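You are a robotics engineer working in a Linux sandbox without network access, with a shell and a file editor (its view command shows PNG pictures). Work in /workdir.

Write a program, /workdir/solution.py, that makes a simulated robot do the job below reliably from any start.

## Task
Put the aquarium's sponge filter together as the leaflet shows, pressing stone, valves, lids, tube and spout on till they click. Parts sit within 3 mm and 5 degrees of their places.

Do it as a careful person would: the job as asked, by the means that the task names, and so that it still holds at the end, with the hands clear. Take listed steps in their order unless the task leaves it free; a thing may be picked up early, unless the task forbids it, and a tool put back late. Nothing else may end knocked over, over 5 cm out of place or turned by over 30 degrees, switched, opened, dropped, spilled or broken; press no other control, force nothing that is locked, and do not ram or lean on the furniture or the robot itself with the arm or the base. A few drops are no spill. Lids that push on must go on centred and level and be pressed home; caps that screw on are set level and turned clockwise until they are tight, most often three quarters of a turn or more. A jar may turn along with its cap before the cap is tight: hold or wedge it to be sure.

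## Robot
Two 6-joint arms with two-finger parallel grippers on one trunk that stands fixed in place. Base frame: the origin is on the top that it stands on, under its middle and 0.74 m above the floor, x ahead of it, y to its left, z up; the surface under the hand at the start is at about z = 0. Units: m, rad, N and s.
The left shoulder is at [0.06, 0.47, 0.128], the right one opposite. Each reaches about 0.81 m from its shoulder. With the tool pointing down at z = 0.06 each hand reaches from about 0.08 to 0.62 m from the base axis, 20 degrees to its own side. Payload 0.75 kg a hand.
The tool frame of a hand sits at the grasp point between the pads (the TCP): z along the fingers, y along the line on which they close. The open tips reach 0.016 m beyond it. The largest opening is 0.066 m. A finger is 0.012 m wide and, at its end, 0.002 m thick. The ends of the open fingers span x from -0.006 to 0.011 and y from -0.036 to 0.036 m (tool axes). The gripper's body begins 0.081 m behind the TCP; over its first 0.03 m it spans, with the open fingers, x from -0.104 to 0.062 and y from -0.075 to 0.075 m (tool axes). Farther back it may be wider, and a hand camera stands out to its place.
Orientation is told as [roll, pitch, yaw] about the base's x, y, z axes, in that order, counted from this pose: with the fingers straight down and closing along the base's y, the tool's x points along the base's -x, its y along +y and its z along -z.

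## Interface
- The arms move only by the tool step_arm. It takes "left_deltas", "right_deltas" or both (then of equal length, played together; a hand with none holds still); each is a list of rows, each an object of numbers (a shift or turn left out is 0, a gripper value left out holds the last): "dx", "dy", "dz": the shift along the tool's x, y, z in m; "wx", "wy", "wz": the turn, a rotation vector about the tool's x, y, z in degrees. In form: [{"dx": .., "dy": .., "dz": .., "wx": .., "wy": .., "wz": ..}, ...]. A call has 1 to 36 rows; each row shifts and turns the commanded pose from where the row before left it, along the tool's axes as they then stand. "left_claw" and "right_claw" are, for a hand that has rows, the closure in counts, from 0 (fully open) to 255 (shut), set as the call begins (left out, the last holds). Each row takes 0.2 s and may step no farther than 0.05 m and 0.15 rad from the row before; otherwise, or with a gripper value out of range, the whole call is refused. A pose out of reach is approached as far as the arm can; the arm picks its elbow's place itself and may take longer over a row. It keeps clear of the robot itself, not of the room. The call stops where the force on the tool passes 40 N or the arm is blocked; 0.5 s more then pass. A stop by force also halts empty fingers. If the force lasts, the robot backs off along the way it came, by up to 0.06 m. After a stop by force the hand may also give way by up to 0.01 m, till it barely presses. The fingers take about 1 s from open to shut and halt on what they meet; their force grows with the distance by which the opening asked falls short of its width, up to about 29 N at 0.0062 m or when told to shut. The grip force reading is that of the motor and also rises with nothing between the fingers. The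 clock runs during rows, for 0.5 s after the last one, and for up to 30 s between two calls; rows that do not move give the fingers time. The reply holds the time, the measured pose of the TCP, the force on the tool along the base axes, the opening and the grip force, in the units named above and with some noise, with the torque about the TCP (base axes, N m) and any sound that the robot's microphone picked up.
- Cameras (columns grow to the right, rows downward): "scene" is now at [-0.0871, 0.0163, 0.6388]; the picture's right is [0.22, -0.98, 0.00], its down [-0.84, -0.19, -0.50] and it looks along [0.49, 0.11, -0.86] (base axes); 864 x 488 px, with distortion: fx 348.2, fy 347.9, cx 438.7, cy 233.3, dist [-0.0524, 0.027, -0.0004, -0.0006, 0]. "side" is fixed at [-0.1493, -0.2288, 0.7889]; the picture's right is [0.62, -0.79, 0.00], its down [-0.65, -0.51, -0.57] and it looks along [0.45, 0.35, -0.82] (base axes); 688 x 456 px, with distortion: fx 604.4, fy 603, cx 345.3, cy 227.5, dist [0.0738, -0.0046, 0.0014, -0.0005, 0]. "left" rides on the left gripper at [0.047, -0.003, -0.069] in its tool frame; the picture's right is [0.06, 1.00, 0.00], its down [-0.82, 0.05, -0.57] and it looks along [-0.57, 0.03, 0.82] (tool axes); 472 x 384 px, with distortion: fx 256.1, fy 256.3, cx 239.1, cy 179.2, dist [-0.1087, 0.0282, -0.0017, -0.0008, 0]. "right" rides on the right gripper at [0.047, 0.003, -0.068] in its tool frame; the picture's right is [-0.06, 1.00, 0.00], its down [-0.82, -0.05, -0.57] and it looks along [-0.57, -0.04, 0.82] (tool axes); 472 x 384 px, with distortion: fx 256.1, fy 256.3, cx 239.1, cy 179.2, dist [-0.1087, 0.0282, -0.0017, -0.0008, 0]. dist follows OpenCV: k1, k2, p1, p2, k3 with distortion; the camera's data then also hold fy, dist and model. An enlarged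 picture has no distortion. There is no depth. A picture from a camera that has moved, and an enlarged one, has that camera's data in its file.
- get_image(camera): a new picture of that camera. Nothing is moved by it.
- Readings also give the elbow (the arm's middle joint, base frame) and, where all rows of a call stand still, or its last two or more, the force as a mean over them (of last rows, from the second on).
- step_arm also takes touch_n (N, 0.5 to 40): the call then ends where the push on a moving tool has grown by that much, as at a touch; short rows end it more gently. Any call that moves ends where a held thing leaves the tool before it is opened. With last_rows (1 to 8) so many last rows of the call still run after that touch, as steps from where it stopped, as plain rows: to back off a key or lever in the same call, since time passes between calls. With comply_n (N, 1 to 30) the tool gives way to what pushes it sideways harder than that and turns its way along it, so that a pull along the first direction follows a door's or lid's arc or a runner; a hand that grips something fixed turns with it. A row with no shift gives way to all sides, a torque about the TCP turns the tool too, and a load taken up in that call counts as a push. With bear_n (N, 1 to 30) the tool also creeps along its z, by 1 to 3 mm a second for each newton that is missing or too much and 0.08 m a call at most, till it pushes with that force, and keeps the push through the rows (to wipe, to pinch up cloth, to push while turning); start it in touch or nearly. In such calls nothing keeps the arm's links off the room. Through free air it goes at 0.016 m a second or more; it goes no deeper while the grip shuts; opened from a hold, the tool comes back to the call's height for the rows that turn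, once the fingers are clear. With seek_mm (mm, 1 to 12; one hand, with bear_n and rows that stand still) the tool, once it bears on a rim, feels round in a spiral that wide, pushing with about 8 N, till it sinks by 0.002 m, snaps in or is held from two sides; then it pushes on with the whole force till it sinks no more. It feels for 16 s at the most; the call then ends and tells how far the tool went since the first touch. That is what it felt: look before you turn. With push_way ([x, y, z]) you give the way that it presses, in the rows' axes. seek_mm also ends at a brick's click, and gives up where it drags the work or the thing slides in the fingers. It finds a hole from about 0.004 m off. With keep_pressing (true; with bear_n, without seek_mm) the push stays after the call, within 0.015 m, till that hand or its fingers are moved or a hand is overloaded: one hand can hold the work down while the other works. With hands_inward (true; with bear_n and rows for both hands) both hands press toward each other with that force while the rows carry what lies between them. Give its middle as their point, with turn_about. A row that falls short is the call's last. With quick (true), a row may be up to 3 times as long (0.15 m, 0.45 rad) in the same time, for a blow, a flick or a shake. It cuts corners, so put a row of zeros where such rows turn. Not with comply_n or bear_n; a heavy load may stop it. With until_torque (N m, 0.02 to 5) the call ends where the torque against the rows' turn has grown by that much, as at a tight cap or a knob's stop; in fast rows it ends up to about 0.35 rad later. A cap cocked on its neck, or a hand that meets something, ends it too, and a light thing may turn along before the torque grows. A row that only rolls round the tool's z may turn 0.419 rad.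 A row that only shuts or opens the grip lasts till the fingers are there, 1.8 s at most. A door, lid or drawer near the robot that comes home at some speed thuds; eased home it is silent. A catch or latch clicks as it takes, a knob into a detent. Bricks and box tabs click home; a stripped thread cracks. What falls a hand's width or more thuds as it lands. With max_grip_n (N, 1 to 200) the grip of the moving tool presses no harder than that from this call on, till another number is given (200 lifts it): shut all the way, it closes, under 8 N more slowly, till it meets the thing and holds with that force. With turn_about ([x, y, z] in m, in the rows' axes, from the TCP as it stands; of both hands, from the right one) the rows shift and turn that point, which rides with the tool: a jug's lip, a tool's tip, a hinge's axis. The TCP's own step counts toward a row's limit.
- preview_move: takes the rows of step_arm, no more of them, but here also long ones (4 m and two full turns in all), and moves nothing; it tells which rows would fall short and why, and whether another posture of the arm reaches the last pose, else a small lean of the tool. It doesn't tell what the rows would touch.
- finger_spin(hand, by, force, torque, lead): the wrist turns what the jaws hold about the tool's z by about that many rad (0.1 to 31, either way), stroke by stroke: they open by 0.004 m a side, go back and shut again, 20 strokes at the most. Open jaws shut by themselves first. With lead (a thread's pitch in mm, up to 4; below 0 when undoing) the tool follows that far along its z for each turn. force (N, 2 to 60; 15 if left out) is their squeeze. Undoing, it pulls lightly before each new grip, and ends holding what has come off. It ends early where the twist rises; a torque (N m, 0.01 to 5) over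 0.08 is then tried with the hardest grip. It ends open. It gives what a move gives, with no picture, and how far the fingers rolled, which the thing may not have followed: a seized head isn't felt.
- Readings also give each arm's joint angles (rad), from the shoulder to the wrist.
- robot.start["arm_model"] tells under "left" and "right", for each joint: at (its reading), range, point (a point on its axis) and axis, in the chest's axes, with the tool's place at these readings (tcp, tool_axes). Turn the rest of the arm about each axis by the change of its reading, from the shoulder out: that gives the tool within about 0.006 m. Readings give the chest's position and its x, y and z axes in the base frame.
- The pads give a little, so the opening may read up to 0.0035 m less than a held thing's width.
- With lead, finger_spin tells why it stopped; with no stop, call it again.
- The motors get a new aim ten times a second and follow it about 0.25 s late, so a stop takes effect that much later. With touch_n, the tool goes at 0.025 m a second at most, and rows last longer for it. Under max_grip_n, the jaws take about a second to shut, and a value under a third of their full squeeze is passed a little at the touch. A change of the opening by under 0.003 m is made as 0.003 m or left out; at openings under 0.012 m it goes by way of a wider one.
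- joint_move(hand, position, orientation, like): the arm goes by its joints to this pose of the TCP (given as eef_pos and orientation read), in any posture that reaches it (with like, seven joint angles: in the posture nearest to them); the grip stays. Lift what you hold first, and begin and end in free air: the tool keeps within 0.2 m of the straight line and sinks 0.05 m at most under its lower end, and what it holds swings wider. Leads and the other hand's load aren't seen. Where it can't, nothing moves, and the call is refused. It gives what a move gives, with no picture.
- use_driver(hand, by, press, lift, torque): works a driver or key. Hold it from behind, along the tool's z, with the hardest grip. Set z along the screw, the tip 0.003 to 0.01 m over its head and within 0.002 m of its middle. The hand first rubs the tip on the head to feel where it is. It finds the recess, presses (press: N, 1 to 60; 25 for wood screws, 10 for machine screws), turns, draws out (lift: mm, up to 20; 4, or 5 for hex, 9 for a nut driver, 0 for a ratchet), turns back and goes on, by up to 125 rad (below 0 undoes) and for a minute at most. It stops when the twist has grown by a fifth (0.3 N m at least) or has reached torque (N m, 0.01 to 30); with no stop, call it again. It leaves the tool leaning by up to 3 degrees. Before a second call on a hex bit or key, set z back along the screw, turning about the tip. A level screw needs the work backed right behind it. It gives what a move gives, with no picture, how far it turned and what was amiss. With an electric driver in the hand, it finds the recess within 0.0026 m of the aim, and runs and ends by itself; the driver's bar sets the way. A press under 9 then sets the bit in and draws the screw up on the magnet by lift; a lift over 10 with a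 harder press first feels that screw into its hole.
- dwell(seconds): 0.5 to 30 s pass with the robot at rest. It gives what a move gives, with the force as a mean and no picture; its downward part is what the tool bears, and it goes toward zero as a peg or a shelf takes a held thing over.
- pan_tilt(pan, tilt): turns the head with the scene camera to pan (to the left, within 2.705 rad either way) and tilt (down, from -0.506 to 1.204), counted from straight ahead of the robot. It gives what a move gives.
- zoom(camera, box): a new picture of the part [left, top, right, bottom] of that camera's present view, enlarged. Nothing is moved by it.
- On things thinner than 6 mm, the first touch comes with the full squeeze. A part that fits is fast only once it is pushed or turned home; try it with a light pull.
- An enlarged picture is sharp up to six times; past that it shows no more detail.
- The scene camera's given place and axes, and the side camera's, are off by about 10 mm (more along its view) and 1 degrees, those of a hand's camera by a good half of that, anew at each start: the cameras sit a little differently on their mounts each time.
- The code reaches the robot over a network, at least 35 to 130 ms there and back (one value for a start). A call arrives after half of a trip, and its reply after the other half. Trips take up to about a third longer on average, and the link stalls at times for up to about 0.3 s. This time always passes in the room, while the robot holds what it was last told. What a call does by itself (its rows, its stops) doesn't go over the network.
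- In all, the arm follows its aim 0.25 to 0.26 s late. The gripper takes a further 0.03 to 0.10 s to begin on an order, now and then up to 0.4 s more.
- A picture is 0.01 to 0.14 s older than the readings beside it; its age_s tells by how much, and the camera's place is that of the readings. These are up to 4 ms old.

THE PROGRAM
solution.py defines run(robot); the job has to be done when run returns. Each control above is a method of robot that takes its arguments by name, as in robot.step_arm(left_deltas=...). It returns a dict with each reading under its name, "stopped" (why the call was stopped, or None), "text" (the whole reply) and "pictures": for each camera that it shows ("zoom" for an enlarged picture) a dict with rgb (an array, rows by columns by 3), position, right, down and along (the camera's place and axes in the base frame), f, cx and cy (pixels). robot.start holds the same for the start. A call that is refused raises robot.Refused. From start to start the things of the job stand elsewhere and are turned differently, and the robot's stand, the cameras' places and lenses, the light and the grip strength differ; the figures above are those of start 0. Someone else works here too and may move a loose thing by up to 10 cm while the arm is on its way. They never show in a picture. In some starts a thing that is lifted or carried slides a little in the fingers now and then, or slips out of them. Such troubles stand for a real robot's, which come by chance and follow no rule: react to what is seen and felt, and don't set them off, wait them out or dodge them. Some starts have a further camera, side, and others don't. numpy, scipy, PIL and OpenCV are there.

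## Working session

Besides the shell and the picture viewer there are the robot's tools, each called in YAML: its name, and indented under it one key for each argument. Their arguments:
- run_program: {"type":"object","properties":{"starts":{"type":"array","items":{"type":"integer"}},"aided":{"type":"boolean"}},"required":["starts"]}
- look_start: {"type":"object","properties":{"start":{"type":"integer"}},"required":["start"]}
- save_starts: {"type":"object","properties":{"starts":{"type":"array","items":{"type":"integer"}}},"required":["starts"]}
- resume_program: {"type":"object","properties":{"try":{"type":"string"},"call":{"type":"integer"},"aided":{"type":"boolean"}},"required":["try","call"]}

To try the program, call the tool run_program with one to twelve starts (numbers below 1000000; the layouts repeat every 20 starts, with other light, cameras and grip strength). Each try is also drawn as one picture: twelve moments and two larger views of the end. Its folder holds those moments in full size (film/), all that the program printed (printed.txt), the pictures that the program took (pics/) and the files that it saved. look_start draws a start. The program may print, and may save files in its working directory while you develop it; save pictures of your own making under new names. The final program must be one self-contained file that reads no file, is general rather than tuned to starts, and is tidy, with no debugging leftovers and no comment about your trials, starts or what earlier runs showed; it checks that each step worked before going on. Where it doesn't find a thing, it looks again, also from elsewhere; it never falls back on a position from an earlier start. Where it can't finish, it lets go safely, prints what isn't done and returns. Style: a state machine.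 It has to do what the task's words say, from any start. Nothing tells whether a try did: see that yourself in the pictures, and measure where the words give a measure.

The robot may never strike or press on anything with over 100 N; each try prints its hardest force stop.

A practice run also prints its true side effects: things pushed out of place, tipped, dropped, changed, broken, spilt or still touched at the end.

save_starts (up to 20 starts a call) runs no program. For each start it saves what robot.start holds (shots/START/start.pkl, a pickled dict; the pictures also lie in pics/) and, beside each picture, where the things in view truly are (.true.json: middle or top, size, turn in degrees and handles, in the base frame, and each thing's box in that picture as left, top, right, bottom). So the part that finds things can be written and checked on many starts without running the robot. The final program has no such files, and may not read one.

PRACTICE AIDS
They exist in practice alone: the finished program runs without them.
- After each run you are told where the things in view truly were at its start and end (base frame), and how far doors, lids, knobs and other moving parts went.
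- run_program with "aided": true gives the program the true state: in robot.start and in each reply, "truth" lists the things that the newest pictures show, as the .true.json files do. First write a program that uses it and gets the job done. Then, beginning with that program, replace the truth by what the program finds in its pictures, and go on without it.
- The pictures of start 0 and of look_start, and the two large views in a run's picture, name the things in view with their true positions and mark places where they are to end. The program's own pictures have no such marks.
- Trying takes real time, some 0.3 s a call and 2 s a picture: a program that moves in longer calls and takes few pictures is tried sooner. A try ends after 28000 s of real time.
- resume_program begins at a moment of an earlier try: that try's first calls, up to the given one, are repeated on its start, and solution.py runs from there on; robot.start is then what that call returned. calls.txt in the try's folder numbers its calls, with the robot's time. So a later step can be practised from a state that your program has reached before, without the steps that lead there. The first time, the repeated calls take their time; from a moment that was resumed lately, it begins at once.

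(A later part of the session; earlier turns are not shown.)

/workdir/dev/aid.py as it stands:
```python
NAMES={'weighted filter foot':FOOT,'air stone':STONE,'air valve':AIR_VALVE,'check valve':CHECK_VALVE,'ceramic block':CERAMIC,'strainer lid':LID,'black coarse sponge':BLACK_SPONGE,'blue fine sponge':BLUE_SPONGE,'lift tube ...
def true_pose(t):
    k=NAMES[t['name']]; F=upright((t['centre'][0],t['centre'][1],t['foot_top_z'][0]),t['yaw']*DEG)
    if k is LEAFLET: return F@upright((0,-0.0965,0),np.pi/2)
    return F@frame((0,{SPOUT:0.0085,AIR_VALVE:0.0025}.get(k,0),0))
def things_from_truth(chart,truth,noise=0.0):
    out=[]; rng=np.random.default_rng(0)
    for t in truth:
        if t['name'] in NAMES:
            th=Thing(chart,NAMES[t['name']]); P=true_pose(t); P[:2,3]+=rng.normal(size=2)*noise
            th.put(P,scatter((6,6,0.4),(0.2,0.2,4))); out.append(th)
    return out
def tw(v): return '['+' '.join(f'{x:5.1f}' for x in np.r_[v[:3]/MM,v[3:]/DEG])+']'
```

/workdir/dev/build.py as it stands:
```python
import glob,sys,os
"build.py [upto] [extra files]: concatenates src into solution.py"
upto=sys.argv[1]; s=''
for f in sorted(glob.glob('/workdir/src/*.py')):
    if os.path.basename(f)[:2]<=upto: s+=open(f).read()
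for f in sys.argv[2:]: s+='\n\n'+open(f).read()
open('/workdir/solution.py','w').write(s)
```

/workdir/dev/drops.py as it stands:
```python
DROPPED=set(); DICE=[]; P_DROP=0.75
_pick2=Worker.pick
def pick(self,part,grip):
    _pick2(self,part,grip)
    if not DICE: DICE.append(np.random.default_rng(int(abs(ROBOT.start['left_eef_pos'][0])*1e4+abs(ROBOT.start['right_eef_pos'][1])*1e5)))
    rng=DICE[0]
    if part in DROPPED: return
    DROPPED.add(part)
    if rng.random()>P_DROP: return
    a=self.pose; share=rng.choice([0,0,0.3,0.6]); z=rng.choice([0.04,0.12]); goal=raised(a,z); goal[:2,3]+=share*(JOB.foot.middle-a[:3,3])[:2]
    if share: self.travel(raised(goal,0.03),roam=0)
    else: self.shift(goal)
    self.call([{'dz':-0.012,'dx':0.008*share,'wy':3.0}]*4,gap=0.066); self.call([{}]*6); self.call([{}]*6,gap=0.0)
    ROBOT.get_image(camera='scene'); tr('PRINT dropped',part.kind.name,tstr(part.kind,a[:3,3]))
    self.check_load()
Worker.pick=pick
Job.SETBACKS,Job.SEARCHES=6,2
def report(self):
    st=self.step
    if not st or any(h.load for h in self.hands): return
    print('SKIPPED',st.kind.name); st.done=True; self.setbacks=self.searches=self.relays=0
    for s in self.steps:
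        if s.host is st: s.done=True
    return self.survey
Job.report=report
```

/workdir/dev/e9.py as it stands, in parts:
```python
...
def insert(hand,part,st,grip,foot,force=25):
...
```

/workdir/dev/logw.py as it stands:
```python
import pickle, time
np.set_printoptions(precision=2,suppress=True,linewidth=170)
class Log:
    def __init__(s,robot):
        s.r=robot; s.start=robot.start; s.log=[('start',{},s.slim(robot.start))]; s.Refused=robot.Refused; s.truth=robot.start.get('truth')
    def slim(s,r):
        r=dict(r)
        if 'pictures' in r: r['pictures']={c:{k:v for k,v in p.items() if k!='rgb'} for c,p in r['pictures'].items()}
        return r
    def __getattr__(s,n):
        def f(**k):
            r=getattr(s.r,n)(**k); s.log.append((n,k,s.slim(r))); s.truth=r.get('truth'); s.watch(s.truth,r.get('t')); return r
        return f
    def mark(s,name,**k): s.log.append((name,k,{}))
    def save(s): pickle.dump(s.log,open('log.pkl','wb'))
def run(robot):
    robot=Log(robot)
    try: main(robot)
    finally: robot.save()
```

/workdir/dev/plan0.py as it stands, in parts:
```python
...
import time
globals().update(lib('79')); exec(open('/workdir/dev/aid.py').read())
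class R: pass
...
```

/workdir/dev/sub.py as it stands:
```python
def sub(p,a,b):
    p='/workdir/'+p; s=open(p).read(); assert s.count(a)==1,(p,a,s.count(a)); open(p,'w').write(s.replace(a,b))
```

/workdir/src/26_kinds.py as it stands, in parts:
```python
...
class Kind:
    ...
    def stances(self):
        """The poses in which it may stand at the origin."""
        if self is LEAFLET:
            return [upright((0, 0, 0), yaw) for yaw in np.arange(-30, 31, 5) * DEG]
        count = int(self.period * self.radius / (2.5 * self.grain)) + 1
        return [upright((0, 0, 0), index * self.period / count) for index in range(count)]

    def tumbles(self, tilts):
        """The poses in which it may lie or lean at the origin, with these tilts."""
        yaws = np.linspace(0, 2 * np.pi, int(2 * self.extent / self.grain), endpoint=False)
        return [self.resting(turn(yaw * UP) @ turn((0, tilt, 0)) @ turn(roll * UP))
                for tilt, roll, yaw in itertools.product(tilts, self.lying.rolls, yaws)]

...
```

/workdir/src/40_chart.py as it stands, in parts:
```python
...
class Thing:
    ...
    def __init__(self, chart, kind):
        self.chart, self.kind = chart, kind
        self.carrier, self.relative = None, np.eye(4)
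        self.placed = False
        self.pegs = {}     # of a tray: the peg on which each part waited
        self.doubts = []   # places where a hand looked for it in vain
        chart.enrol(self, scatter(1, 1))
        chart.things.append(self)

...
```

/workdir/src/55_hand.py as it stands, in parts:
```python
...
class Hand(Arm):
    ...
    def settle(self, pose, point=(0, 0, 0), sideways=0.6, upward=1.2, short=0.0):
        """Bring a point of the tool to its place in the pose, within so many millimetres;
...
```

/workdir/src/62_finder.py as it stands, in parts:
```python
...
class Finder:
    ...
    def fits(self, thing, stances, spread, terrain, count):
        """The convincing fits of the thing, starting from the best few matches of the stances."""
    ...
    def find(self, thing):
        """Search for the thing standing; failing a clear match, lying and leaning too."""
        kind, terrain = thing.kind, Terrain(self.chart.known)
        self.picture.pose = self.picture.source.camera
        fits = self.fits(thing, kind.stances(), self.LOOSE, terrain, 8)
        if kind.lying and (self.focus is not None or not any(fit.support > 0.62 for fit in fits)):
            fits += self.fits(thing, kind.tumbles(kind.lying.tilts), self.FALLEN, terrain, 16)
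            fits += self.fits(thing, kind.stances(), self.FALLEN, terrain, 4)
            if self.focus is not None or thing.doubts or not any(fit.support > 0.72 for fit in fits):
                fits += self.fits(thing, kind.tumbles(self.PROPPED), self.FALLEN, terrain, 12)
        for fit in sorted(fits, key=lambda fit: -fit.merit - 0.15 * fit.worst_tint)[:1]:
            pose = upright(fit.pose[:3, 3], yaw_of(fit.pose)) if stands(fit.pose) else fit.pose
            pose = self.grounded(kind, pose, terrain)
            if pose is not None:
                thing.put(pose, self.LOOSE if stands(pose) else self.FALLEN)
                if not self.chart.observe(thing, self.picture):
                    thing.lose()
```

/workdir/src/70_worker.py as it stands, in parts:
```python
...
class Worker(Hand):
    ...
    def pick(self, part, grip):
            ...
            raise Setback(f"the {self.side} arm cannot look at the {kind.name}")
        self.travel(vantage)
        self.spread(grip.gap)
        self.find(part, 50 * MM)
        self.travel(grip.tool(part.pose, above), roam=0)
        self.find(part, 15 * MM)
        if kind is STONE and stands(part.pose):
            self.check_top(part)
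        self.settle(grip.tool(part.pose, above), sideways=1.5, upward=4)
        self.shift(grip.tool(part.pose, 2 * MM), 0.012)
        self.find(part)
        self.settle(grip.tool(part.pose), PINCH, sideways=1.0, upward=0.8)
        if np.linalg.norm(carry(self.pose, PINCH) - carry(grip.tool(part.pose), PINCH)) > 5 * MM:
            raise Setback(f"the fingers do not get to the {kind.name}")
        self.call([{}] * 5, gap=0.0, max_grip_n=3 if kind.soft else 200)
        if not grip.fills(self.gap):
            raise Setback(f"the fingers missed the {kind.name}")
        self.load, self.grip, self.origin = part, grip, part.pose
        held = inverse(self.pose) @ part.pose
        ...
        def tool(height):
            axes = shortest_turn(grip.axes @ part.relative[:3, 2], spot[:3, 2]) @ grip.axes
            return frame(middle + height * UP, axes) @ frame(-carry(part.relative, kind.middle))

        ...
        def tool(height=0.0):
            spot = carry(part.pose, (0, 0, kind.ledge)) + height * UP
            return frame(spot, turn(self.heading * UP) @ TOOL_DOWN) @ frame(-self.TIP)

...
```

```bash
cd /workdir; python3 - <<'E'
import sys
sys.path.insert(0,'/workdir/dev')
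from sub import sub
sub('src/40_chart.py','''        self.placed = False
        self.pegs''','''        self.placed = self.handled = False
        self.pegs''')
sub('src/70_worker.py','''        self.settle(grip.tool(part.pose, above), sideways=1.5, upward=4)
''','''        self.settle(grip.tool(part.pose, above), sideways=1.5, upward=4)
        part.handled = True
''')
sub('src/62_finder.py','''        if kind.lying and (self.focus is not None or not any(fit.support > 0.62 for fit in fits)):
            fits += self.fits(thing, kind.tumbles(kind.lying.tilts), self.FALLEN, terrain, 16)
            fits += self.fits(thing, kind.stances(), self.FALLEN, terrain, 4)
            if self.focus is not None or thing.doubts or not any(fit.support > 0.72 for fit in fits):
''','''        thorough = self.focus is not None or thing.doubts
        if kind.lying and (thorough or not any(fit.support > 0.62 or not thing.handled for fit in fits)):
            fits += self.fits(thing, kind.tumbles(kind.lying.tilts), self.FALLEN, terrain, 16)
            fits += self.fits(thing, kind.stances(), self.FALLEN, terrain, 4)
            if thorough or not any(fit.support > 0.72 for fit in fits):
''')
E
cat src/20_shape.py src/25_parts.py
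```

```text
# ---------------------------------------------------------------------------
# Shapes: edges to match in pictures, and solids that hide them
# ---------------------------------------------------------------------------

GREEN, BLUE, RED, BLACK, PALE = range(5)


class Shape:
    """A rigid thing in its own frame. The building methods take millimetres."""

    SKIN = 0.12 * MM
    crisp = 1.0   # the share of its edges that a true match can be expected to show

    def __init__(self, spacing=1.5, paint=PALE):
        self.spacing, self.paint = spacing * MM, paint
        self.points, self.tangents = np.zeros((0, 3)), np.zeros((0, 3))   # on its edges
        self.specks, self.paints = np.zeros((0, 3)), np.zeros(0, int)     # on its faces
        self.barrels = []   # (start, end, radius): round sides, outlined anew for each viewpoint
        self.tubes = []     # (start, end, radius, bore)
        self.hulls = []     # rows of (normal, offset) of a convex solid
        self.lumps = []     # corner points that enclose each solid

    def _add(self, points, tangents):
        self.points = np.vstack([self.points, points])
        self.tangents = np.vstack([self.tangents, unit(tangents)])

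    def line(self, start, end):
        start, end = np.multiply(start, MM), np.multiply(end, MM)
        count = max(2, int(round(np.linalg.norm(end - start) / self.spacing)))
        share = (np.arange(count)[:, None] + 0.5) / count
        self._add(start + share * (end - start), np.tile(end - start, (count, 1)))

    def circle(self, centre, radius, axis=UP, flutes=0, depth=0.0):
        """A circle, or a scalloped one whose notches lie `depth` inside the radius."""
        count = 6 * flutes or max(12, int(2 * np.pi * radius * MM / self.spacing))
        first, second = across(np.asarray(axis, float))

        def at(angle):
            reach = radius - depth * (1 - np.abs(np.cos(flutes * angle / 2)))
            ring = np.cos(angle)[:, None] * first + np.sin(angle)[:, None] * second
            return (np.asarray(centre) + reach[:, None] * ring) * MM

        angles = (np.arange(count) + 0.5) * 2 * np.pi / count
        self._add(at(angles), at(angles + 1e-3) - at(angles))

    def barrel(self, start, end, radius):
        start, end = np.array(start, float), np.array(end, float)
        self.barrels.append((start * MM, end * MM, radius * MM))
        self._enclose(start, end, radius)

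    def coat(self, start, end, radius, bore=0.0):
        """Scatter specks of the present paint over a cylinder's side and ends."""
        length, spokes = np.linalg.norm(end - start), across(unit(end - start))
        index = np.arange(int(radius * (length + radius - bore) * (MM / self.spacing) ** 2) + 1)
        along = (index + 0.5) / len(index) * (length + radius - bore) - (radius - bore) / 2
        inside = np.clip(along, 0, length)
        ring = np.c_[np.cos(2.4 * index), np.sin(2.4 * index)] @ spokes * (radius - 2 * np.abs(along - inside))[:, None]
        self.specks = np.vstack([self.specks, (start + inside[:, None] / length * (end - start) + ring) * MM])
        self.paints = np.r_[self.paints, np.full(len(index), self.paint)]

    def cylinder(self, start, end, radius, bore=0.0, ends=(True, True), sides=True):
        start, end = np.array(start, float), np.array(end, float)
        self.coat(start, end, radius, bore)
        self.tubes.append((start * MM, end * MM, radius * MM, bore * MM))
        if sides:
            self.barrel(start, end, radius)
        else:
            self._enclose(start, end, radius)
        for centre, drawn in zip((start, end), ends):
            if drawn:
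                self.circle(centre, radius, unit(end - start))
        if bore and ends[1]:
            self.circle(end, bore, unit(end - start))

    def post(self, low, high, radius, bore=0.0, at=(0, 0), **options):
        self.cylinder((*at, low), (*at, high), radius, bore, **options)

    def bend(self, centre, start, end, radius):
        """A quarter turn of pipe about the centre, from one spoke to the other."""
        angles = np.linspace(0, np.pi / 2, 13)[:, None]
        spine = np.asarray(centre) + np.cos(angles) * start + np.sin(angles) * end
        for first, second in zip(spine, spine[1:]):
            self.barrel(first, second, radius)
        for first, second in zip(spine[::3], spine[3::3]):
            self.tubes.append((first * MM, second * MM, (radius - 0.5) * MM, 0.0))
            self.coat(first, second, radius)

    def hull(self, corners):
        planes = ConvexHull(np.multiply(corners, MM)).equations
        self.hulls.append(np.unique(planes.round(7), axis=0))
        self.lumps.append(np.multiply(corners, MM))

    def _enclose(self, start, end, radius):
        angles = np.arange(12) * np.pi / 6
        ring = radius * np.c_[np.cos(angles), np.sin(angles)] @ across(unit(end - start))
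        self.lumps.append(np.vstack([start + ring, end + ring]) * MM)

    def join(self, other, pose):
        """Take in another shape, which stands at the pose."""
        axes = pose[:3, :3]
        self._add(carry(pose, other.points), other.tangents @ axes.T)
        self.specks = np.vstack([self.specks, carry(pose, other.specks)])
        self.paints = np.r_[self.paints, other.paints]
        self.barrels += [(*carry(pose, barrel[:2]), *barrel[2:]) for barrel in other.barrels]
        self.tubes += [(*carry(pose, tube[:2]), *tube[2:]) for tube in other.tubes]
        self.hulls += [planes @ inverse(pose) for planes in other.hulls]
        self.lumps += [carry(pose, lump) for lump in other.lumps]

    def outline(self, eye):
        """Points and tangents of all edges, as seen from the eye (own frame)."""
        points, tangents = [self.points], [self.tangents]
        for start, end, radius in self.barrels:
            length = np.linalg.norm(end - start)
            axis = (end - start) / length
            toward = eye - start - axis * ((eye - start) @ axis)
            ratio = min(radius / (np.linalg.norm(toward) + 1e-9), 1.0)
            toward = unit(toward)
            count = max(1, int(round(length / self.spacing)))
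            spine = start + (np.arange(count)[:, None] + 0.5) / count * (end - start)
            for side in (-1, 1):
                aside = side * np.sqrt(1 - ratio ** 2) * np.cross(axis, toward)
                points.append(spine + radius * (ratio * toward + aside))
                tangents.append(np.tile(axis, (count, 1)))
        return np.vstack(points), np.vstack(tangents)

    def hides(self, eye, points, grow=-SKIN):
        """Which of the points (own frame) lie behind the solids, grown by so much."""
        rays = points - eye
        hidden = np.zeros(len(points), bool)
        for start, end, radius, bore in self.tubes:
            length = np.linalg.norm(end - start)
            axis = (end - start) / length
            height, rise = (eye - start) @ axis, rays @ axis + 1e-12
            low, high = (-grow - height) / rise, (length + grow - height) / rise
            flat_eye, flat_rays = eye - start - height * axis, rays - rise[:, None] * axis
            enter, leave = self._within(flat_eye, flat_rays, radius + grow)
            enter = np.maximum(np.maximum(enter, np.minimum(low, high)), 0)
            leave = np.minimum(np.minimum(leave, np.maximum(low, high)), 1)
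            blocked = enter < leave
            if bore:
                into, out_of = self._within(flat_eye, flat_rays, max(bore - grow, 0))
                blocked &= ~((into <= enter) & (leave <= out_of))
            hidden |= blocked
        for planes in self.hulls:
            pace = rays @ planes[:, :3].T + 1e-12
            crossing = (grow - planes[:, 3] - planes[:, :3] @ eye) / pace
            enter = np.where(pace < 0, crossing, 0).max(axis=1)
            leave = np.where(pace > 0, crossing, 1).min(axis=1)
            hidden |= np.maximum(enter, 0) < np.minimum(leave, 1)
        return hidden

    @staticmethod
    def _within(origin, rays, radius):
        """The stretch of each ray that lies within the radius of zero."""
        square = (rays * rays).sum(axis=1) + 1e-18
        middle = -(rays @ origin) / square
        spread = middle ** 2 - (origin @ origin - radius ** 2) / square
        half = np.where(spread > 0, np.sqrt(np.abs(spread)), -1.0)
        return middle - half, middle + half


class Squashed:
    """A shape under a linear map, to be seen like a Shape."""

    def __init__(self, shape, warp):
        self.shape, self.warp, self.back = shape, warp.T, np.linalg.inv(warp).T
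        self.points, self.specks = shape.points @ self.warp, shape.specks @ self.warp
        self.paints, self.crisp = shape.paints, shape.crisp

    def outline(self, eye):
        return [part @ self.warp for part in self.shape.outline(eye @ self.back)]

    def hides(self, eye, points, grow=-Shape.SKIN):
        return self.shape.hides(eye @ self.back, points @ self.back, grow)


# ---------------------------------------------------------------------------
# The filter's parts (millimetres; origin in the middle of the underside)
# ---------------------------------------------------------------------------

CUP_OFFSET = 54.0
BARB_OFFSET = -33.0


def foot_shape():
    shape = Shape(2.5, GREEN)
    length, width, low, high, round_off = 85.8, 40.8, 1.25, 12.0, 3.95
    for level, side in itertools.product((low + round_off, high - round_off), (-1, 1)):
        shape.cylinder((-length, side * width, level), (length, side * width, level), round_off, ends=(0, 0))
        shape.cylinder((side * length, -width, level), (side * length, width, level), round_off, ends=(0, 0))
    core = np.array([length, width, (high - low) / 2 - round_off])
    shape.hull([np.multiply(corner, core + round_off * way) + (0, 0, (high + low) / 2)
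                for corner in itertools.product((-1, 1), repeat=3) for way in np.eye(3)])
    for x in (-CUP_OFFSET, CUP_OFFSET):
        shape.post(high, 38, 24, 21.35, at=(x, 0))
        shape.circle((x, 0, high), 21.35)
    shape.post(high, 35.9, 17, 13.65)
    shape.post(high, 23.5, 13.65, ends=(0, 1), sides=False)
    shape.post(23.5, 34, 1.4)
    shape.post(high, 24, 6.95, at=(0, BARB_OFFSET))
    shape.post(24, 32, 2.5, at=(0, BARB_OFFSET), ends=(1, 0))
    return shape


def tray_shape():
    shape = Shape(5.0)
    for quarter in range(4):
        side = turn(quarter * np.pi / 2 * UP)
        for reach, level in ((100.0, 12), (97.3, 12), (100.0, 0)):
            shape.line(side @ (-86, reach, level), side @ (86, reach, level))
        shape.hull([side @ (x, y, z) for x in (-97, 97) for y in (97.3, 100) for z in (0, 12)])
    return shape


def leaflet_shape():
    """The board leans back from its lower edge and faces -x."""
    def spot(left, up, behind=0):
        return turn((0, 30 * DEG, 0)) @ (behind, left, up)

    shape = Shape(10.0)
    for left, right, low, high in ((210, -210, 0, 300), (-58, -195, 13, 81)):
        corners = [spot(left, low), spot(right, low), spot(right, high), spot(left, high)]
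        for start, end in zip(corners, corners[1:] + corners[:1]):
            shape.line(start, end)
    shape.spacing = 4 * MM
    for shape.paint, left, up, radius in ((BLACK, -85, 46, 18), (BLUE, -167, 46, 18), (GREEN, -126, 56, 22),
                                          (GREEN, 150, 212, 12), (PALE, -20, 50, 16), (PALE, 190, 40, 16)):
        shape.coat(spot(left, up, -0.2), spot(left, up, -0.1), radius)
    for low in range(0, 300, 25):
        shape.hull([spot(*corner) for corner in itertools.product((-210, 210), (low, low + 25), (0, 4))])
    return shape


def stone_shape():
    shape = Shape(1.0, BLUE)
    shape.post(0.9, 29.2, 7.5, ends=(1, 0))
    shape.post(29.2, 30.1, 6.6, ends=(0, 1), sides=False)
    return shape


def air_valve_shape():
    shape = Shape(0.9, BLACK)
    shape.post(0, 25.5, 6.95)
    shape.post(25.5, 26.3, 5.95, ends=(0, 1), sides=False)
    shape.post(26.3, 32.5, 2.58, ends=(1, 0))
    shape.post(32.5, 34, 1.75, ends=(0, 1), sides=False)
    shape.cylinder((0, -6.8, 16.1), (0, -8.95, 16.1), 1.95, ends=(0, 0))
    shape.paint = PALE
    shape.cylinder((0, -8.95, 16.1), (0, -12, 16.1), 5)
    return shape


def check_valve_shape():
    shape = Shape(0.9, RED)
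    shape.post(0.5, 27, 7)
    shape.post(27, 28.1, 6, ends=(0, 1), sides=False)
    shape.paint = PALE
    shape.post(11.9, 16.55, 7.3)
    shape.post(28.1, 35, 2.56, ends=(1, 0))
    shape.post(35, 37, 1.8, ends=(0, 1), sides=False)
    return shape


def ceramic_shape():
    shape = Shape(2.0)
    shape.post(1.45, 34.3, 20)
    shape.post(34.3, 36, 18.5, 5.85, ends=(0, 1), sides=False)
    return shape


def lid_shape():
    shape = Shape(2.0, GREEN)
    shape.post(0, 20.95, 27)
    shape.post(20.95, 23.2, 20, ends=(0, 0), sides=False)
    shape.post(23.2, 88, 8, ends=(1, 0))
    shape.post(88, 95, 5, ends=(0, 1), sides=False)
    return shape


def sponge_shape(flutes, paint):
    shape = Shape(2.0, paint)
    shape.crisp = 0.75 if paint == BLACK else 0.85
    shape.post(0, 65, 23.3, 9.12, ends=(0, 0), sides=False)
    shape.post(2.1, 63, 24.9, 9.12, ends=(0, 0), sides=False)
    shape.barrel((0, 0, 2.1), (0, 0, 63), 26.87)
    shape.circle((0, 0, 2.1), 27.0, flutes=flutes, depth=2.1)
    shape.circle((0, 0, 65), 25.6, flutes=flutes, depth=2.1)
    shape.circle((0, 0, 65), 9.12, flutes=flutes, depth=0.68)
    return shape


def tube_shape():
    shape = Shape(2.0)
    shape.post(0, 139, 12.55, ends=(1, 0))
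    shape.post(139, 140, 11.86, 10.45, ends=(0, 1), sides=False)
    shape.paint = GREEN
    shape.post(10.4, 16.6, 12.55, sides=False)
    return shape


def spout_shape():
    shape = Shape(1.5, GREEN)
    shape.post(0, 18.1, 15.45)
    shape.post(18.1, 25.75, 12.43, ends=(1, 0))
    shape.bend((0, -9.75, 25.75), np.array([0, 9.75, 0]), np.array([0, 0, 9.75]), 12.43)
    shape.cylinder((0, -9.75, 35.5), (0, -32.5, 35.5), 12.43, ends=(0, 1))
    return shape


def finger_shape(gap):
    """Both fingers in the tool's frame: the edges that the hand's camera sees, and their bulk."""
    shape = Shape(1.0)
    for side in (-1, 1):
        def spot(x, y, z):
            return x, side * (gap / MM / 2 + y), z

        near, far, outer = spot(8.95, 0.1, 15.84), spot(-0.83, 0, 15.5), spot(8.95, 1.8, 15.84)
        back, inner = spot(13.6, 12.6, -8), spot(-13.84, 3.6, -20)
        for start, end in ((near, far), (near, outer), (outer, back), (far, inner)):
            shape.line(start, end)
        shape.hull([near, far, outer, spot(-0.83, 1.8, 15.5), spot(19.8, 27, -40), spot(19.8, 5.6, -40),
                    spot(-21.2, 5.6, -40), spot(-21.2, 27, -40)])
        shape.hull([spot(x, y, z) for x, z in ((17, -22), (25, -38), (25, -65), (-22, -65), (-15, -22))
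                    for y in (4, 32)])
    return shape
```

```bash
cd /workdir; python3 dev/build.py 99; cp solution.py bak/final_023.py; python3 dev/build.py 99 dev/logw.py dev/aid.py dev/trace.py dev/drops.py; python3 -c "import ast;ast.parse(open('solution.py').read())"; cp -r src bak/src_023; rm -rf runs/01[0-7]_*
```

```text
(no output)
```

run_program:
  starts: [53,55,58,59]
  aided: true

```text
start 53: the program ran to its end; ended at 1756 s after 1099 calls; force stops 0; side effects: none; picture: runs/023_start53/film.png
truly, at the start (base frame, m): weighted filter foot middle [0.247, 0.132, 0.019], turned -152.0 degrees; ceramic block middle [0.392, 0.138, 0.018], turned -58.0 degrees; black coarse sponge middle [0.341, 0.329, 0.037], turned -99.0 degrees; ceramic block middle [0.305, -0.037, 0.022], turned -90.0 degrees; blue fine sponge middle [0.362, -0.087, 0.037], turned -90.0 degrees; strainer lid middle [0.303, 0.402, 0.052], turned -99.0 degrees; strainer lid middle [0.312, -0.153, 0.052], turned -90.0 degrees; air stone middle [0.232, 0.418, 0.019], turned -99.0 degrees; lift tube middle [0.24, -0.055, 0.074], turned -90.0 degrees; outlet spout middle [0.231, -0.135, 0.028], turned -90.0 degrees; air valve middle [0.219, 0.357, 0.021], turned -99.0 degrees; check valve middle [0.212, 0.295, 0.023], turned -99.0 degrees; rinsing tray middle [0.3, -0.095, 0.011], turned -90.0 degrees; small parts tray middle [0.281, 0.347, 0.006], turned -99.0 degrees; filter leaflet middle [0.615, 0.221, 0.133], turned -82.0 degrees
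truly, at the end (base frame, m): 
Setback: the air stone is no longer in the fingers
Setback: the air valve is no longer in the fingers
Setback: the check valve is no longer in the fingers
Setback: no way is seen to bring the air valve
Setback: no way is seen to bring the air valve
Setback: no way is seen to bring the air valve
Setback: no way is seen to bring the air valve
SKIPPED air valve
Setback: the ceramic block is no longer in the fingers
Setback: the ceramic block is no longer in the fingers
Setback: the strainer lid is no longer in the fingers
Setback: the strainer lid is no longer in the fingers
Setback: the black sponge is no longer in the fingers
Setback: the blue sponge is no longer in the fingers
Setback: the lift tube is no longer in the fingers
Setback: the right arm finds no free way
Setback: the right arm finds no free way
Setback: the right arm finds no free way
Setback: the right arm finds no free way
Setback: the right arm finds no free way
Setback: the right arm finds no free way
Setback: the right arm finds no free way
Setback: the right arm finds no free way
SKIPPED lift tube
Setback: the right arm finds no free way
Setback: the right arm finds no free way
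Setback: the right arm finds no free way
Setback: the right arm finds no free way
Setback: the right arm finds no free way
Setback: the right arm finds no free way
Setback: the right arm finds no free way
Setback: the right arm finds no free way
Setback: the right arm finds no free way

start 55: the program ran to its end; ended at 2370 s after 1499 calls; force stops 1, the hardest at 41 N; side effects: none; picture: runs/023_start55/film.png
truly, at the start (base frame, m): weighted filter foot middle [0.342, 0.1, 0.019], turned 13.0 degrees; ceramic block middle [0.305, 0.297, 0.022], turned -90.0 degrees; black coarse sponge middle [0.362, 0.347, 0.037], turned -90.0 degrees; ceramic block middle [0.305, -0.037, 0.022], turned -90.0 degrees; blue fine sponge middle [0.362, -0.087, 0.037], turned -90.0 degrees; strainer lid middle [0.312, 0.413, 0.052], turned -90.0 degrees; strainer lid middle [0.312, -0.153, 0.052], turned -90.0 degrees; air stone middle [0.24, 0.417, 0.019], turned -90.0 degrees; lift tube middle [0.24, -0.055, 0.074], turned -90.0 degrees; outlet spout middle [0.231, -0.135, 0.028], turned -90.0 degrees; air valve middle [0.237, 0.355, 0.021], turned -90.0 degrees; check valve middle [0.24, 0.293, 0.023], turned -90.0 degrees; rinsing tray middle [0.3, -0.095, 0.011], turned -90.0 degrees; filter leaflet middle [0.574, 0.049, 0.133], turned -84.0 degrees; small parts tray middle [0.3, 0.355, 0.006], turned -90.0 degrees
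truly, at the end (base frame, m): weighted filter foot middle [0.342, 0.1, 0.019], turned 13.0 degrees; ceramic block middle [0.289, 0.089, 0.03], turned -149.0 degrees; black coarse sponge middle [0.289, 0.089, 0.086], turned -135.0 degrees; ceramic block middle [0.394, 0.113, 0.03], turned 108.0 degrees; blue fine sponge middle [0.15, -0.006, 0.033], turned -179.0 degrees; strainer lid middle [0.289, 0.088, 0.078], turned -119.0 degrees; strainer lid middle [0.248, -0.108, 0.022], turned -79.0 degrees; air stone middle [0.342, 0.1, 0.041], turned 106.0 degrees; lift tube middle [0.342, 0.1, 0.096], turned 135.0 degrees; outlet spout middle [0.231, -0.138, 0.028], turned -83.0 degrees; air valve middle [0.35, 0.065, 0.041], turned 12.0 degrees; check valve middle [0.349, 0.068, 0.069], turned -148.0 degrees; green soccer jersey middle [0.153, 0.826, 0.032], its own corners (two of the hem, then the upper outer ends) [[0.161, 0.808, 0.021], [0.167, 0.829, 0.001], [0.093, 0.845, 0.001], [0.257, 0.85, 0.007]], the middle of its top edge [0.156, 0.888, 0.001], 19% lying open; small parts tray middle [0.296, 0.353, 0.006], turned -89.0 degrees
Setback: the air stone is no longer in the fingers
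Setback: the air stone stands on its head
Setback: the air valve is no longer in the fingers
Setback: the check valve is no longer in the fingers
Setback: the ceramic block is no longer in the fingers
Setback: the strainer lid is no longer in the fingers
Setback: the lift tube is no longer in the fingers
Setback: the blue sponge is no longer in the fingers
Setback: no way is seen to bring the strainer lid
Setback: no way is seen to bring the strainer lid
Setback: no way is seen to bring the strainer lid
SKIPPED strainer lid
Setback: the right arm finds no free way
Setback: the right arm finds no free way
Setback: the right arm finds no free way
Setback: the right arm finds no free way
ollowing exception:

Traceback (most recent call last):
  File "solution.py", line 2611, in main
    try: JOB.run()
         ~~~~~~~^^
  File "solution.py", line 2313, in run
    state = state()
  File "solution.py", line 2557, in g
    r=f(self)
  File "solution.py", line 2386, in choose
    or best(planner.relay() for planner in planners) or self.clearing(planners[0].part))
                                                        ~~~~~~~~~~~~~^^^^^^^^^^^^^^^^^^
  File "solution.py", line 2307, in clearing
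    return next(filter(None, plans), None)
RuntimeError: generator raised StopIteration

start 58: the program ran to its end; ended at 2114 s after 1424 calls; force stops 0; side effects: none; picture: runs/023_start58/film.png
truly, at the start (base frame, m): weighted filter foot middle [0.278, 0.122, 0.019], turned 6.0 degrees; ceramic block middle [0.428, 0.18, 0.018], turned -151.0 degrees; black coarse sponge middle [0.362, 0.347, 0.037], turned -90.0 degrees; ceramic block middle [0.312, -0.021, 0.022], turned -93.0 degrees; blue fine sponge middle [0.367, -0.074, 0.037], turned -93.0 degrees; strainer lid middle [0.312, 0.413, 0.052], turned -90.0 degrees; strainer lid middle [0.314, -0.137, 0.052], turned -93.0 degrees; air stone middle [0.24, 0.417, 0.019], turned -90.0 degrees; lift tube middle [0.246, -0.036, 0.074], turned -93.0 degrees; outlet spout middle [0.234, -0.116, 0.028], turned -93.0 degrees; air valve middle [0.237, 0.355, 0.021], turned -90.0 degrees; check valve middle [0.24, 0.293, 0.023], turned -90.0 degrees; rinsing tray middle [0.304, -0.079, 0.011], turned -93.0 degrees; filter leaflet middle [0.601, 0.17, 0.133], turned -91.0 degrees; small parts tray middle [0.3, 0.355, 0.006], turned -90.0 degrees
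truly, at the end (base frame, m): weighted filter foot middle [0.278, 0.123, 0.019], turned 6.0 degrees; ceramic block middle [0.332, 0.129, 0.03], turned -163.0 degrees; black coarse sponge middle [0.225, 0.116, 0.086], turned -135.0 degrees; ceramic block middle [0.225, 0.117, 0.03], turned -117.0 degrees; blue fine sponge middle [0.332, 0.129, 0.086], turned 165.0 degrees; strainer lid middle [0.225, 0.117, 0.078], turned -135.0 degrees; strainer lid middle [0.332, 0.128, 0.078], turned -117.0 degrees; air stone middle [0.278, 0.123, 0.041], turned -137.0 degrees; lift tube middle [0.278, 0.123, 0.096], turned -150.0 degrees; outlet spout middle [0.279, 0.114, 0.176], turned 6.0 degrees; air valve middle [0.282, 0.087, 0.041], turned 7.0 degrees; check valve middle [0.282, 0.09, 0.069], turned -4.0 degrees; green soccer jersey middle [0.153, 0.826, 0.032], its own corners (two of the hem, then the upper outer ends) [[0.161, 0.808, 0.021], [0.167, 0.829, 0.001], [0.093, 0.845, 0.001], [0.257, 0.85, 0.007]], the middle of its top edge [0.156, 0.888, 0.001], 19% lying open; small parts tray middle [0.299, 0.356, 0.006], turned -90.0 degrees
Setback: the air stone is no longer in the fingers
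Setback: the air valve is no longer in the fingers
Setback: the check valve is no longer in the fingers
Setback: the ceramic block is no longer in the fingers
Setback: the ceramic block is no longer in the fingers
Setback: the strainer lid is no longer in the fingers
Setback: the black sponge is no longer in the fingers
Setback: the blue sponge is no longer in the fingers
Setback: the lift tube is no longer in the fingers
Setback: the spout is no longer in the fingers

start 59: the program ran to its end; ended at 2621 s after 1644 calls; force stops 0; side effects: none; picture: runs/023_start59/film.png
truly, at the start (base frame, m): weighted filter foot middle [0.323, 0.081, 0.019], turned -91.0 degrees; ceramic block middle [0.418, 0.102, 0.018], turned -52.0 degrees; black coarse sponge middle [0.344, 0.251, 0.037], turned 10.0 degrees; ceramic block middle [0.305, -0.087, 0.022], turned -90.0 degrees; blue fine sponge middle [0.362, -0.137, 0.037], turned -90.0 degrees; strainer lid middle [0.312, 0.363, 0.052], turned -90.0 degrees; strainer lid middle [0.312, -0.203, 0.052], turned -90.0 degrees; air stone middle [0.24, 0.367, 0.019], turned -90.0 degrees; lift tube middle [0.24, -0.105, 0.074], turned -90.0 degrees; outlet spout middle [0.231, -0.185, 0.028], turned -90.0 degrees; air valve middle [0.237, 0.305, 0.021], turned -90.0 degrees; check valve middle [0.24, 0.243, 0.023], turned -90.0 degrees; rinsing tray middle [0.3, -0.145, 0.011], turned -90.0 degrees; filter leaflet middle [0.616, 0.016, 0.133], turned -86.0 degrees; small parts tray middle [0.3, 0.305, 0.006], turned -90.0 degrees
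truly, at the end (base frame, m): weighted filter foot middle [0.323, 0.081, 0.019], turned -91.0 degrees; ceramic block middle [0.325, 0.134, 0.03], turned 63.0 degrees; black coarse sponge middle [0.325, 0.135, 0.086], turned 16.0 degrees; ceramic block middle [0.322, 0.027, 0.03], turned 59.0 degrees; blue fine sponge middle [0.322, 0.027, 0.086], turned 91.0 degrees; strainer lid middle [0.325, 0.135, 0.078], turned -89.0 degrees; strainer lid middle [0.322, 0.027, 0.078], turned -15.0 degrees; air stone middle [0.323, 0.081, 0.041], turned 60.0 degrees; lift tube middle [0.323, 0.081, 0.096], turned -57.0 degrees; outlet spout middle [0.315, 0.081, 0.176], turned -91.0 degrees; air valve middle [0.288, 0.082, 0.041], turned -91.0 degrees; check valve middle [0.29, 0.082, 0.069], turned 153.0 degrees; green soccer jersey middle [0.153, 0.776, 0.032], its own corners (two of the hem, then the upper outer ends) [[0.161, 0.758, 0.021], [0.167, 0.779, 0.001], [0.092, 0.795, 0.001], [0.257, 0.8, 0.007]], the middle of its top edge [0.156, 0.838, 0.001], 19% lying open
Setback: the air stone is no longer in the fingers
Setback: the air stone stands on its head
Setback: the air valve is no longer in the fingers
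Setback: the check valve is no longer in the fingers
Setback: the ceramic block is not where it was
Setback: the ceramic block is no longer in the fingers
Setback: the ceramic block is no longer in the fingers
Setback: the strainer lid is no longer in the fingers
Setback: the strainer lid is no longer in the fingers
Setback: the black sponge is no longer in the fingers
Setback: the blue sponge is no longer in the fingers
```

```bash
cd /workdir; for s in 53 55; do echo "--- $s"; grep -nE "^== (search|give|push|examine)|!!|PRINT|find |plan " runs/023_start$s/trace.txt | grep -v snap | tail -n +16 | cut -c1-175 | awk '!/no free way/ || c++<2' | head -75; done; grep "^==" runs/023_start5*/trace.txt | awk '{print $NF}' | sort | tail -1
```

```text
--- 53
36:   plan air stone left take 30/0 (-0.2) leave -60/0 (-2.9) spot None 0s
48:PRINT dropped air stone T(231,419,b4,tilt0,yaw-101)
49:PRINT Setback: the air stone is no longer in the fingers
69:   find air stone True [225.52 424.06   3.99] 0 tilt 0 2s 0.83/0.85 T(231,419,b4,tilt0,yaw-101)
71:== examine air stone t=83 call=47 mem=485
78:   find air stone True [226.59 423.54   4.15] 0 tilt 0 1s 0.86/0.84 0.86/0.84 0.84/0.87 T(231,419,b4,tilt0,yaw-101)
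81:   plan air stone left take -60/0 (-0.2) leave -60/0 (-2.9) spot None 0s
139:   plan air valve left take -9/0 (-0.7) leave -62/0 (-2.9) spot None 0s
152:   !! left ['heard: thud'] None
153:PRINT dropped air valve T(220,240,b0,tilt90,yaw153)
154:PRINT Setback: the air valve is no longer in the fingers
173:   find air valve True [233.45 239.28   6.62] -24 tilt 86 187s 0.57/0.61 0.57/0.61 0.57/0.56 T(220,240,b0,tilt90,yaw153)
175:== examine air valve t=214 call=139 mem=485
182:   find air valve True [237.02 238.67   2.62] -30 tilt 89 10s 0.76/0.73 0.76/0.73 0.68/0.79 T(220,240,b0,tilt90,yaw153)
185:   plan check valve left take -45/0 (-0.7) leave -60/0 (-0.0) spot (array([330.,  80.,   0.]), 0) 5s
197:   !! left ['heard: thud, thud'] None
198:PRINT dropped check valve T(282,316,b1,tilt90,yaw-123)
199:PRINT Setback: the check valve is no longer in the fingers
219:   find check valve True [297.22 309.    12.36] 144 tilt 95 3s 0.74/0.80 0.74/0.80 0.72/0.79 T(282,316,b1,tilt90,yaw-123)
221:== examine air valve t=317 call=178 mem=485
228:   find check valve True [297.79 308.91  10.29] 147 tilt 90 3s 0.76/0.86 0.76/0.86 0.71/0.85 T(282,316,b1,tilt90,yaw-123)
231:PRINT Setback: no way is seen to bring the air valve
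249:PRINT Setback: no way is seen to bring the air valve
267:PRINT Setback: no way is seen to bring the air valve
285:PRINT Setback: no way is seen to bring the air valve
286:== give_up air valve t=364 call=217 mem=485
288:PRINT SKIPPED air valve
305:   plan ceramic block left take -45/0 (-0.0) leave -45/0 (-7.8) spot None 1s
317:   !! left ['heard: thud'] None
318:PRINT dropped ceramic block T(391,141,b0,tilt0,yaw-58)
319:PRINT Setback: the ceramic block is no longer in the fingers
338:   find ceramic block True [389.08 141.38  -0.02] -0 tilt 0 3s 0.67/0.92 T(391,141,b0,tilt0,yaw-58)
340:== examine ceramic block t=423 call=263 mem=485
345:   find ceramic block True [389.62 142.23  -0.11] 0 tilt 0 3s 0.79/0.87 0.79/0.87 0.78/0.87 T(391,141,b0,tilt0,yaw-58)
348:   plan ceramic block left take -75/0 (-0.1) leave -120/0 (-7.8) spot None 1s
405:   plan ceramic block left take -30/0 (-6.7) leave -90/0 (-7.8) spot None 0s
417:PRINT dropped ceramic block T(304,-35,b4,tilt0,yaw-87)
418:PRINT Setback: the ceramic block is no longer in the fingers
436:   find ceramic block True [300.19 -34.59   4.01] 0 tilt 0 3s 0.78/0.92 T(304,-35,b4,tilt0,yaw-87)
438:== examine ceramic block t=572 call=365 mem=485
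445:   find ceramic block True [300.99 -34.16   4.02] 0 tilt 0 3s 0.80/0.89 0.79/0.89 0.79/0.89 T(304,-35,b4,tilt0,yaw-87)
448:   plan ceramic block left take -15/0 (-12.1) leave -30/0 (-7.8) spot None 0s
504:   plan strainer lid left take -30/0 (-0.0) leave -60/0 (-0.1) spot None 1s
516:   !! left ['heard: thud'] None
517:PRINT dropped strainer lid T(309,407,b4,tilt0,yaw-109)
518:PRINT Setback: the strainer lid is no longer in the fingers
535:   find strainer lid True [311.23 408.87   3.92] -0 tilt 0 2s 0.83/0.87 T(309,407,b4,tilt0,yaw-109)
537:== examine strainer lid t=714 call=463 mem=485
544:   find strainer lid True [311.63 407.82   4.01] 0 tilt 0 3s 0.86/0.84 0.86/0.84 0.86/0.84 T(309,407,b4,tilt0,yaw-109)
547:   plan strainer lid left take -60/0 (-0.1) leave -60/0 (-0.1) spot None 1s
609:   plan strainer lid right take 45/0 (-0.0) leave 90/0 (-0.0) spot (array([130.,  50.,   0.]), 0) 4s
621:PRINT dropped strainer lid T(306,-151,b4,tilt0,yaw-92)
622:PRINT Setback: the strainer lid is no longer in the fingers
638:   find strainer lid True [ 303.09 -150.95    3.99] -0 tilt 0 2s 0.83/0.93 T(306,-151,b4,tilt0,yaw-92)
640:== examine strainer lid t=863 call=568 mem=487
648:   find strainer lid True [ 303.29 -150.98    3.97] -0 tilt 0 3s 0.77/0.95 0.77/0.95 0.77/0.95 T(306,-151,b4,tilt0,yaw-92)
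651:   plan strainer lid right take 75/0 (-0.1) leave 90/0 (-0.0) spot (array([130.,  50.,   0.]), 0) 4s
688:   plan strainer lid left take -90/0 (-0.0) leave -75/0 (-0.1) spot None 0s
747:   plan black sponge left take -30/0 (-0.0) leave -45/0 (-0.0) spot None 1s
759:PRINT dropped black sponge T(339,332,b4,tilt0,yaw-98)
760:PRINT Setback: the black sponge is no longer in the fingers
775:   find black sponge True [341.06 332.47   4.01] 36 tilt 0 3s 0.90/1.00 0.90/0.99 0.89/0.99 T(339,332,b4,tilt0,yaw-98)
777:== examine black sponge t=1074 call=708 mem=487
783:   find black sponge True [341.68 331.72   4.  ] 37 tilt 0 4s 0.79/1.00 0.79/1.00 0.79/1.00 T(339,332,b4,tilt0,yaw-98)
786:   plan black sponge left take -60/0 (-0.1) leave -45/0 (-0.0) spot None 1s
860:   plan blue sponge right take 45/0 (-0.0) leave 90/0 (-0.0) spot (array([150.,  10.,   0.]), 0) 5s
873:   !! right ['heard: thud'] None
874:PRINT dropped blue sponge T(390,-128,b-4,tilt77,yaw-88)
875:PRINT Setback: the blue sponge is no longer in the fingers
889:   find blue sponge True [ 416.89 -141.63   46.19] 150 tilt 104 6s 0.80/1.00 0.80/1.00 0.74/1.00 T(390,-128,b-4,tilt77,yaw-88)
891:== examine blue sponge t=1236 call=815 mem=487
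896:   find blue sponge True [ 416.74 -140.99   42.55] 154 tilt 101 4s 0.75/0.99 0.75/0.99 0.72/1.00 T(390,-128,b-4,tilt77,yaw-88)
899:   plan blue sponge right take 336/6 (-0.8) leave 120/-5 (-0.3) spot (array([ 113.75, -201.85,   26.85]), 90) 11s
940:   plan blue sponge right take -60/-42 (-4.8) leave 90/48 (-2.7) spot (array([390.,  60.,   0.]), 0) 6s
974:   plan blue sponge left take -60/0 (-0.2) leave -75/0 (-0.0) spot None 1s
--- 55
36:   plan air stone left take 0/0 (-0.2) leave -60/0 (-2.9) spot None 0s
49:   !! left ['heard: thud'] None
50:PRINT dropped air stone T(202,246,b-3,tilt90,yaw-110)
51:PRINT Setback: the air stone is no longer in the fingers
71:   find air stone True [204.79 239.72   7.56] 160 tilt 89 1s 0.77/0.80 0.77/0.80 0.73/0.81 T(202,246,b-3,tilt90,yaw-110)
73:== examine air stone t=84 call=48 mem=487
79:   find air stone True [213.2  238.67   6.47] 158 tilt 89 2s 0.87/0.80 0.87/0.80 0.82/0.77 T(202,246,b-3,tilt90,yaw-110)
82:   plan air stone left endwise take 428/-6 (-10.0) leave -180/-6 (-0.6) spot (array([140.  , 285.5 ,   7.49]), 89) 9s
123:   plan air stone left take -90/-36 (-4.5) leave 0/50 (-3.0) spot (array([130., 110.,   0.]), 0) 11s
164:   plan air stone left take -75/0 (-0.0) leave -45/0 (-2.9) spot None 0s
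171:PRINT Setback: the air stone stands on its head
191:   plan air stone left take -180/-42 (-5.6) leave 0/48 (-3.3) spot (array([ 94.5 , 200.02,   7.5 ]), 90) 7s
232:   plan air stone left take 182/48 (-5.9) leave -60/-43 (-2.2) spot (array([100., 250.,   0.]), 0) 10s
273:   plan air stone left take -75/0 (-0.0) leave -45/0 (-2.9) spot None 0s
328:   plan air valve left take -0/0 (-0.7) leave 102/0 (-3.4) spot None 0s
341:   !! left ['heard: thud'] None
342:PRINT dropped air valve T(267,280,b4,tilt0,yaw-89)
343:PRINT Setback: the air valve is no longer in the fingers
364:   find air valve True [269.76 274.13   3.98] -89 tilt 0 8s 0.65/0.73 0.53/0.56 T(267,280,b4,tilt0,yaw-89)
366:== examine air valve t=539 call=318 mem=487
373:   find air valve True [270.21 273.41   3.9 ] -91 tilt 0 9s 0.78/0.81 0.78/0.81 0.78/0.79 T(267,280,b4,tilt0,yaw-89)
376:   plan air valve left take -1/0 (-15.3) leave 102/0 (-3.5) spot None 0s
444:   plan check valve left take -30/0 (-0.7) leave -45/0 (-2.8) spot None 0s
457:   !! left ['heard: thud'] None
458:PRINT dropped check valve T(253,386,b4,tilt90,yaw132)
459:PRINT Setback: the check valve is no longer in the fingers
478:   find check valve True [266.53 365.45  12.01] 132 tilt 89 2s 0.74/0.81 0.74/0.81 0.65/0.83 T(253,386,b4,tilt90,yaw132)
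480:== examine check valve t=719 call=434 mem=487
486:   find check valve True [267.51 366.09   9.54] 131 tilt 90 3s 0.72/0.77 0.72/0.77 0.68/0.79 T(253,386,b4,tilt90,yaw132)
489:   plan check valve left take 311/18 (-5.2) leave -120/18 (-1.1) spot (array([100.62, 183.76,   7.3 ]), 90) 8s
532:   plan check valve left take 60/-36 (-5.1) leave 0/54 (-3.4) spot (array([110., 120.,   0.]), 0) 8s
542:   !! left [] stopped in row 3 (left hand): the force on the tool passed its limit at 41 N (the readings are from after the stop); the commanded pose is now the measured o
573:   plan check valve left take -75/0 (-0.0) leave -45/0 (-2.8) spot None 0s
648:   plan ceramic block left take 15/0 (-0.1) leave -45/0 (-7.8) spot None 1s
709:   plan ceramic block left take -30/0 (-7.1) leave 15/0 (-7.8) spot None 0s
722:   !! left ['heard: thud'] None
723:PRINT dropped ceramic block T(315,29,b-1,tilt63,yaw-90)
724:PRINT Setback: the ceramic block is no longer in the fingers
740:   find ceramic block True [310.36   5.11  16.74] 91 tilt 63 180s 0.84/0.94 0.84/0.94 0.79/0.93 T(315,29,b-1,tilt63,yaw-90)
742:== examine ceramic block t=1127 call=716 mem=487
749:   find ceramic block True [310.55   5.27  17.41] 91 tilt 63 4s 0.82/0.95 0.82/0.95 0.76/0.94 T(315,29,b-1,tilt63,yaw-90)
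752:   plan ceramic block right take 89/18 (-1.6) leave 60/-9 (-0.5) spot (array([130.64,   3.78,  19.99]), 90) 10s
789:   plan ceramic block left take 60/-42 (-5.0) leave -150/49 (-2.9) spot (array([140.,  20.,   0.]), 0) 12s
826:   plan ceramic block left take -75/0 (-0.0) leave 0/0 (-7.9) spot None 0s
878:   plan strainer lid left take -30/0 (-0.1) leave -60/0 (-0.1) spot None 1s
959:   plan strainer lid right take 45/0 (-0.0) leave 90/0 (-0.0) spot (array([140.,  20.,   0.]), 0) 5s
972:   !! right ['heard: thud'] None
973:PRINT dropped strainer lid T(249,-103,b-25,tilt105,yaw-84)
974:PRINT Setback: the strainer lid is no longer in the fingers
989:   find strainer lid True [ 289.03 -117.78   34.52] 168 tilt 104 13s 0.72/0.95 0.72/0.95 0.72/0.94 T(249,-103,b-25,tilt105,yaw-84)
991:== examine strainer lid t=1555 call=982 mem=514
999:   find strainer lid True [ 289.15 -118.38   35.01] 168 tilt 105 4s 0.77/0.88 0.77/0.88 0.77/0.88 T(249,-103,b-25,tilt105,yaw-84)
1002:   plan lift tube right take 75/0 (-0.0) leave 90/0 (-0.0) spot (array([150.,   0.,   0.]), 0) 6s
1015:   !! right ['heard: thud'] None
1016:PRINT dropped lift tube T(326,-74,b-1,tilt90,yaw-179)
1017:PRINT Setback: the lift tube is no longer in the fingers
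1033:   find lift tube True [320.41 -11.02  17.98] -90 tilt 91 66s 0.76/0.97 0.76/0.97 0.67/0.95 T(326,-74,b-1,tilt90,yaw-179)
1035:== examine strainer lid t=1642 call=1023 mem=544
1044:   find lift tube True [322.15 -10.78  15.72] -90 tilt 90 4s 0.76/0.98 0.76/0.98 0.62/0.95 T(326,-74,b-1,tilt90,yaw-179)
1047:   plan lift tube left take -90/12 (-3.5) leave -90/12 (-0.7) spot (array([100.  , 250.  ,  12.55]), 90) 15s
1083:   plan blue sponge right take 15/0 (-0.1) leave 90/0 (-0.0) spot (array([150.,  20.,   0.]), 0) 5s
1095:PRINT dropped blue sponge T(363,-150,b4,tilt90,yaw48)
1096:PRINT Setback: the blue sponge is no longer in the fingers
1110:   find blue sponge True [ 356.45 -124.08   32.62] -89 tilt 91 8s 0.71/0.99 0.71/0.99 0.70/1.00 T(363,-150,b4,tilt90,yaw48)
1112:== examine strainer lid t=1823 call=1112 mem=546
1118:   find blue sponge True [ 358.17 -189.4    31.68] 87 tilt 92 4s 0.78/0.94 0.78/0.94 0.70/0.96 T(363,-150,b4,tilt90,yaw48)
1121:   plan blue sponge right take 90/-30 (-16.4) leave -180/62 (-3.6) spot (array([150., -10.,   0.]), 0) 6s
1155:PRINT Setback: no way is seen to bring the strainer lid
1168:PRINT Setback: no way is seen to bring the strainer lid
1181:PRINT Setback: no way is seen to bring the strainer lid
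1182:== give_up strainer lid t=1939 call=1180 mem=546
1184:PRINT SKIPPED strainer lid
1196:   plan black sponge left take -15/0 (-0.0) leave -60/0 (-0.0) spot None 0s
1285:   plan lift tube right take 90/36 (-4.8) leave 0/-55 (-3.0) spot (array([100., -30.,   0.]), 0) 6s
1287:PRINT Setback: the right arm finds no free way
mem=93
```

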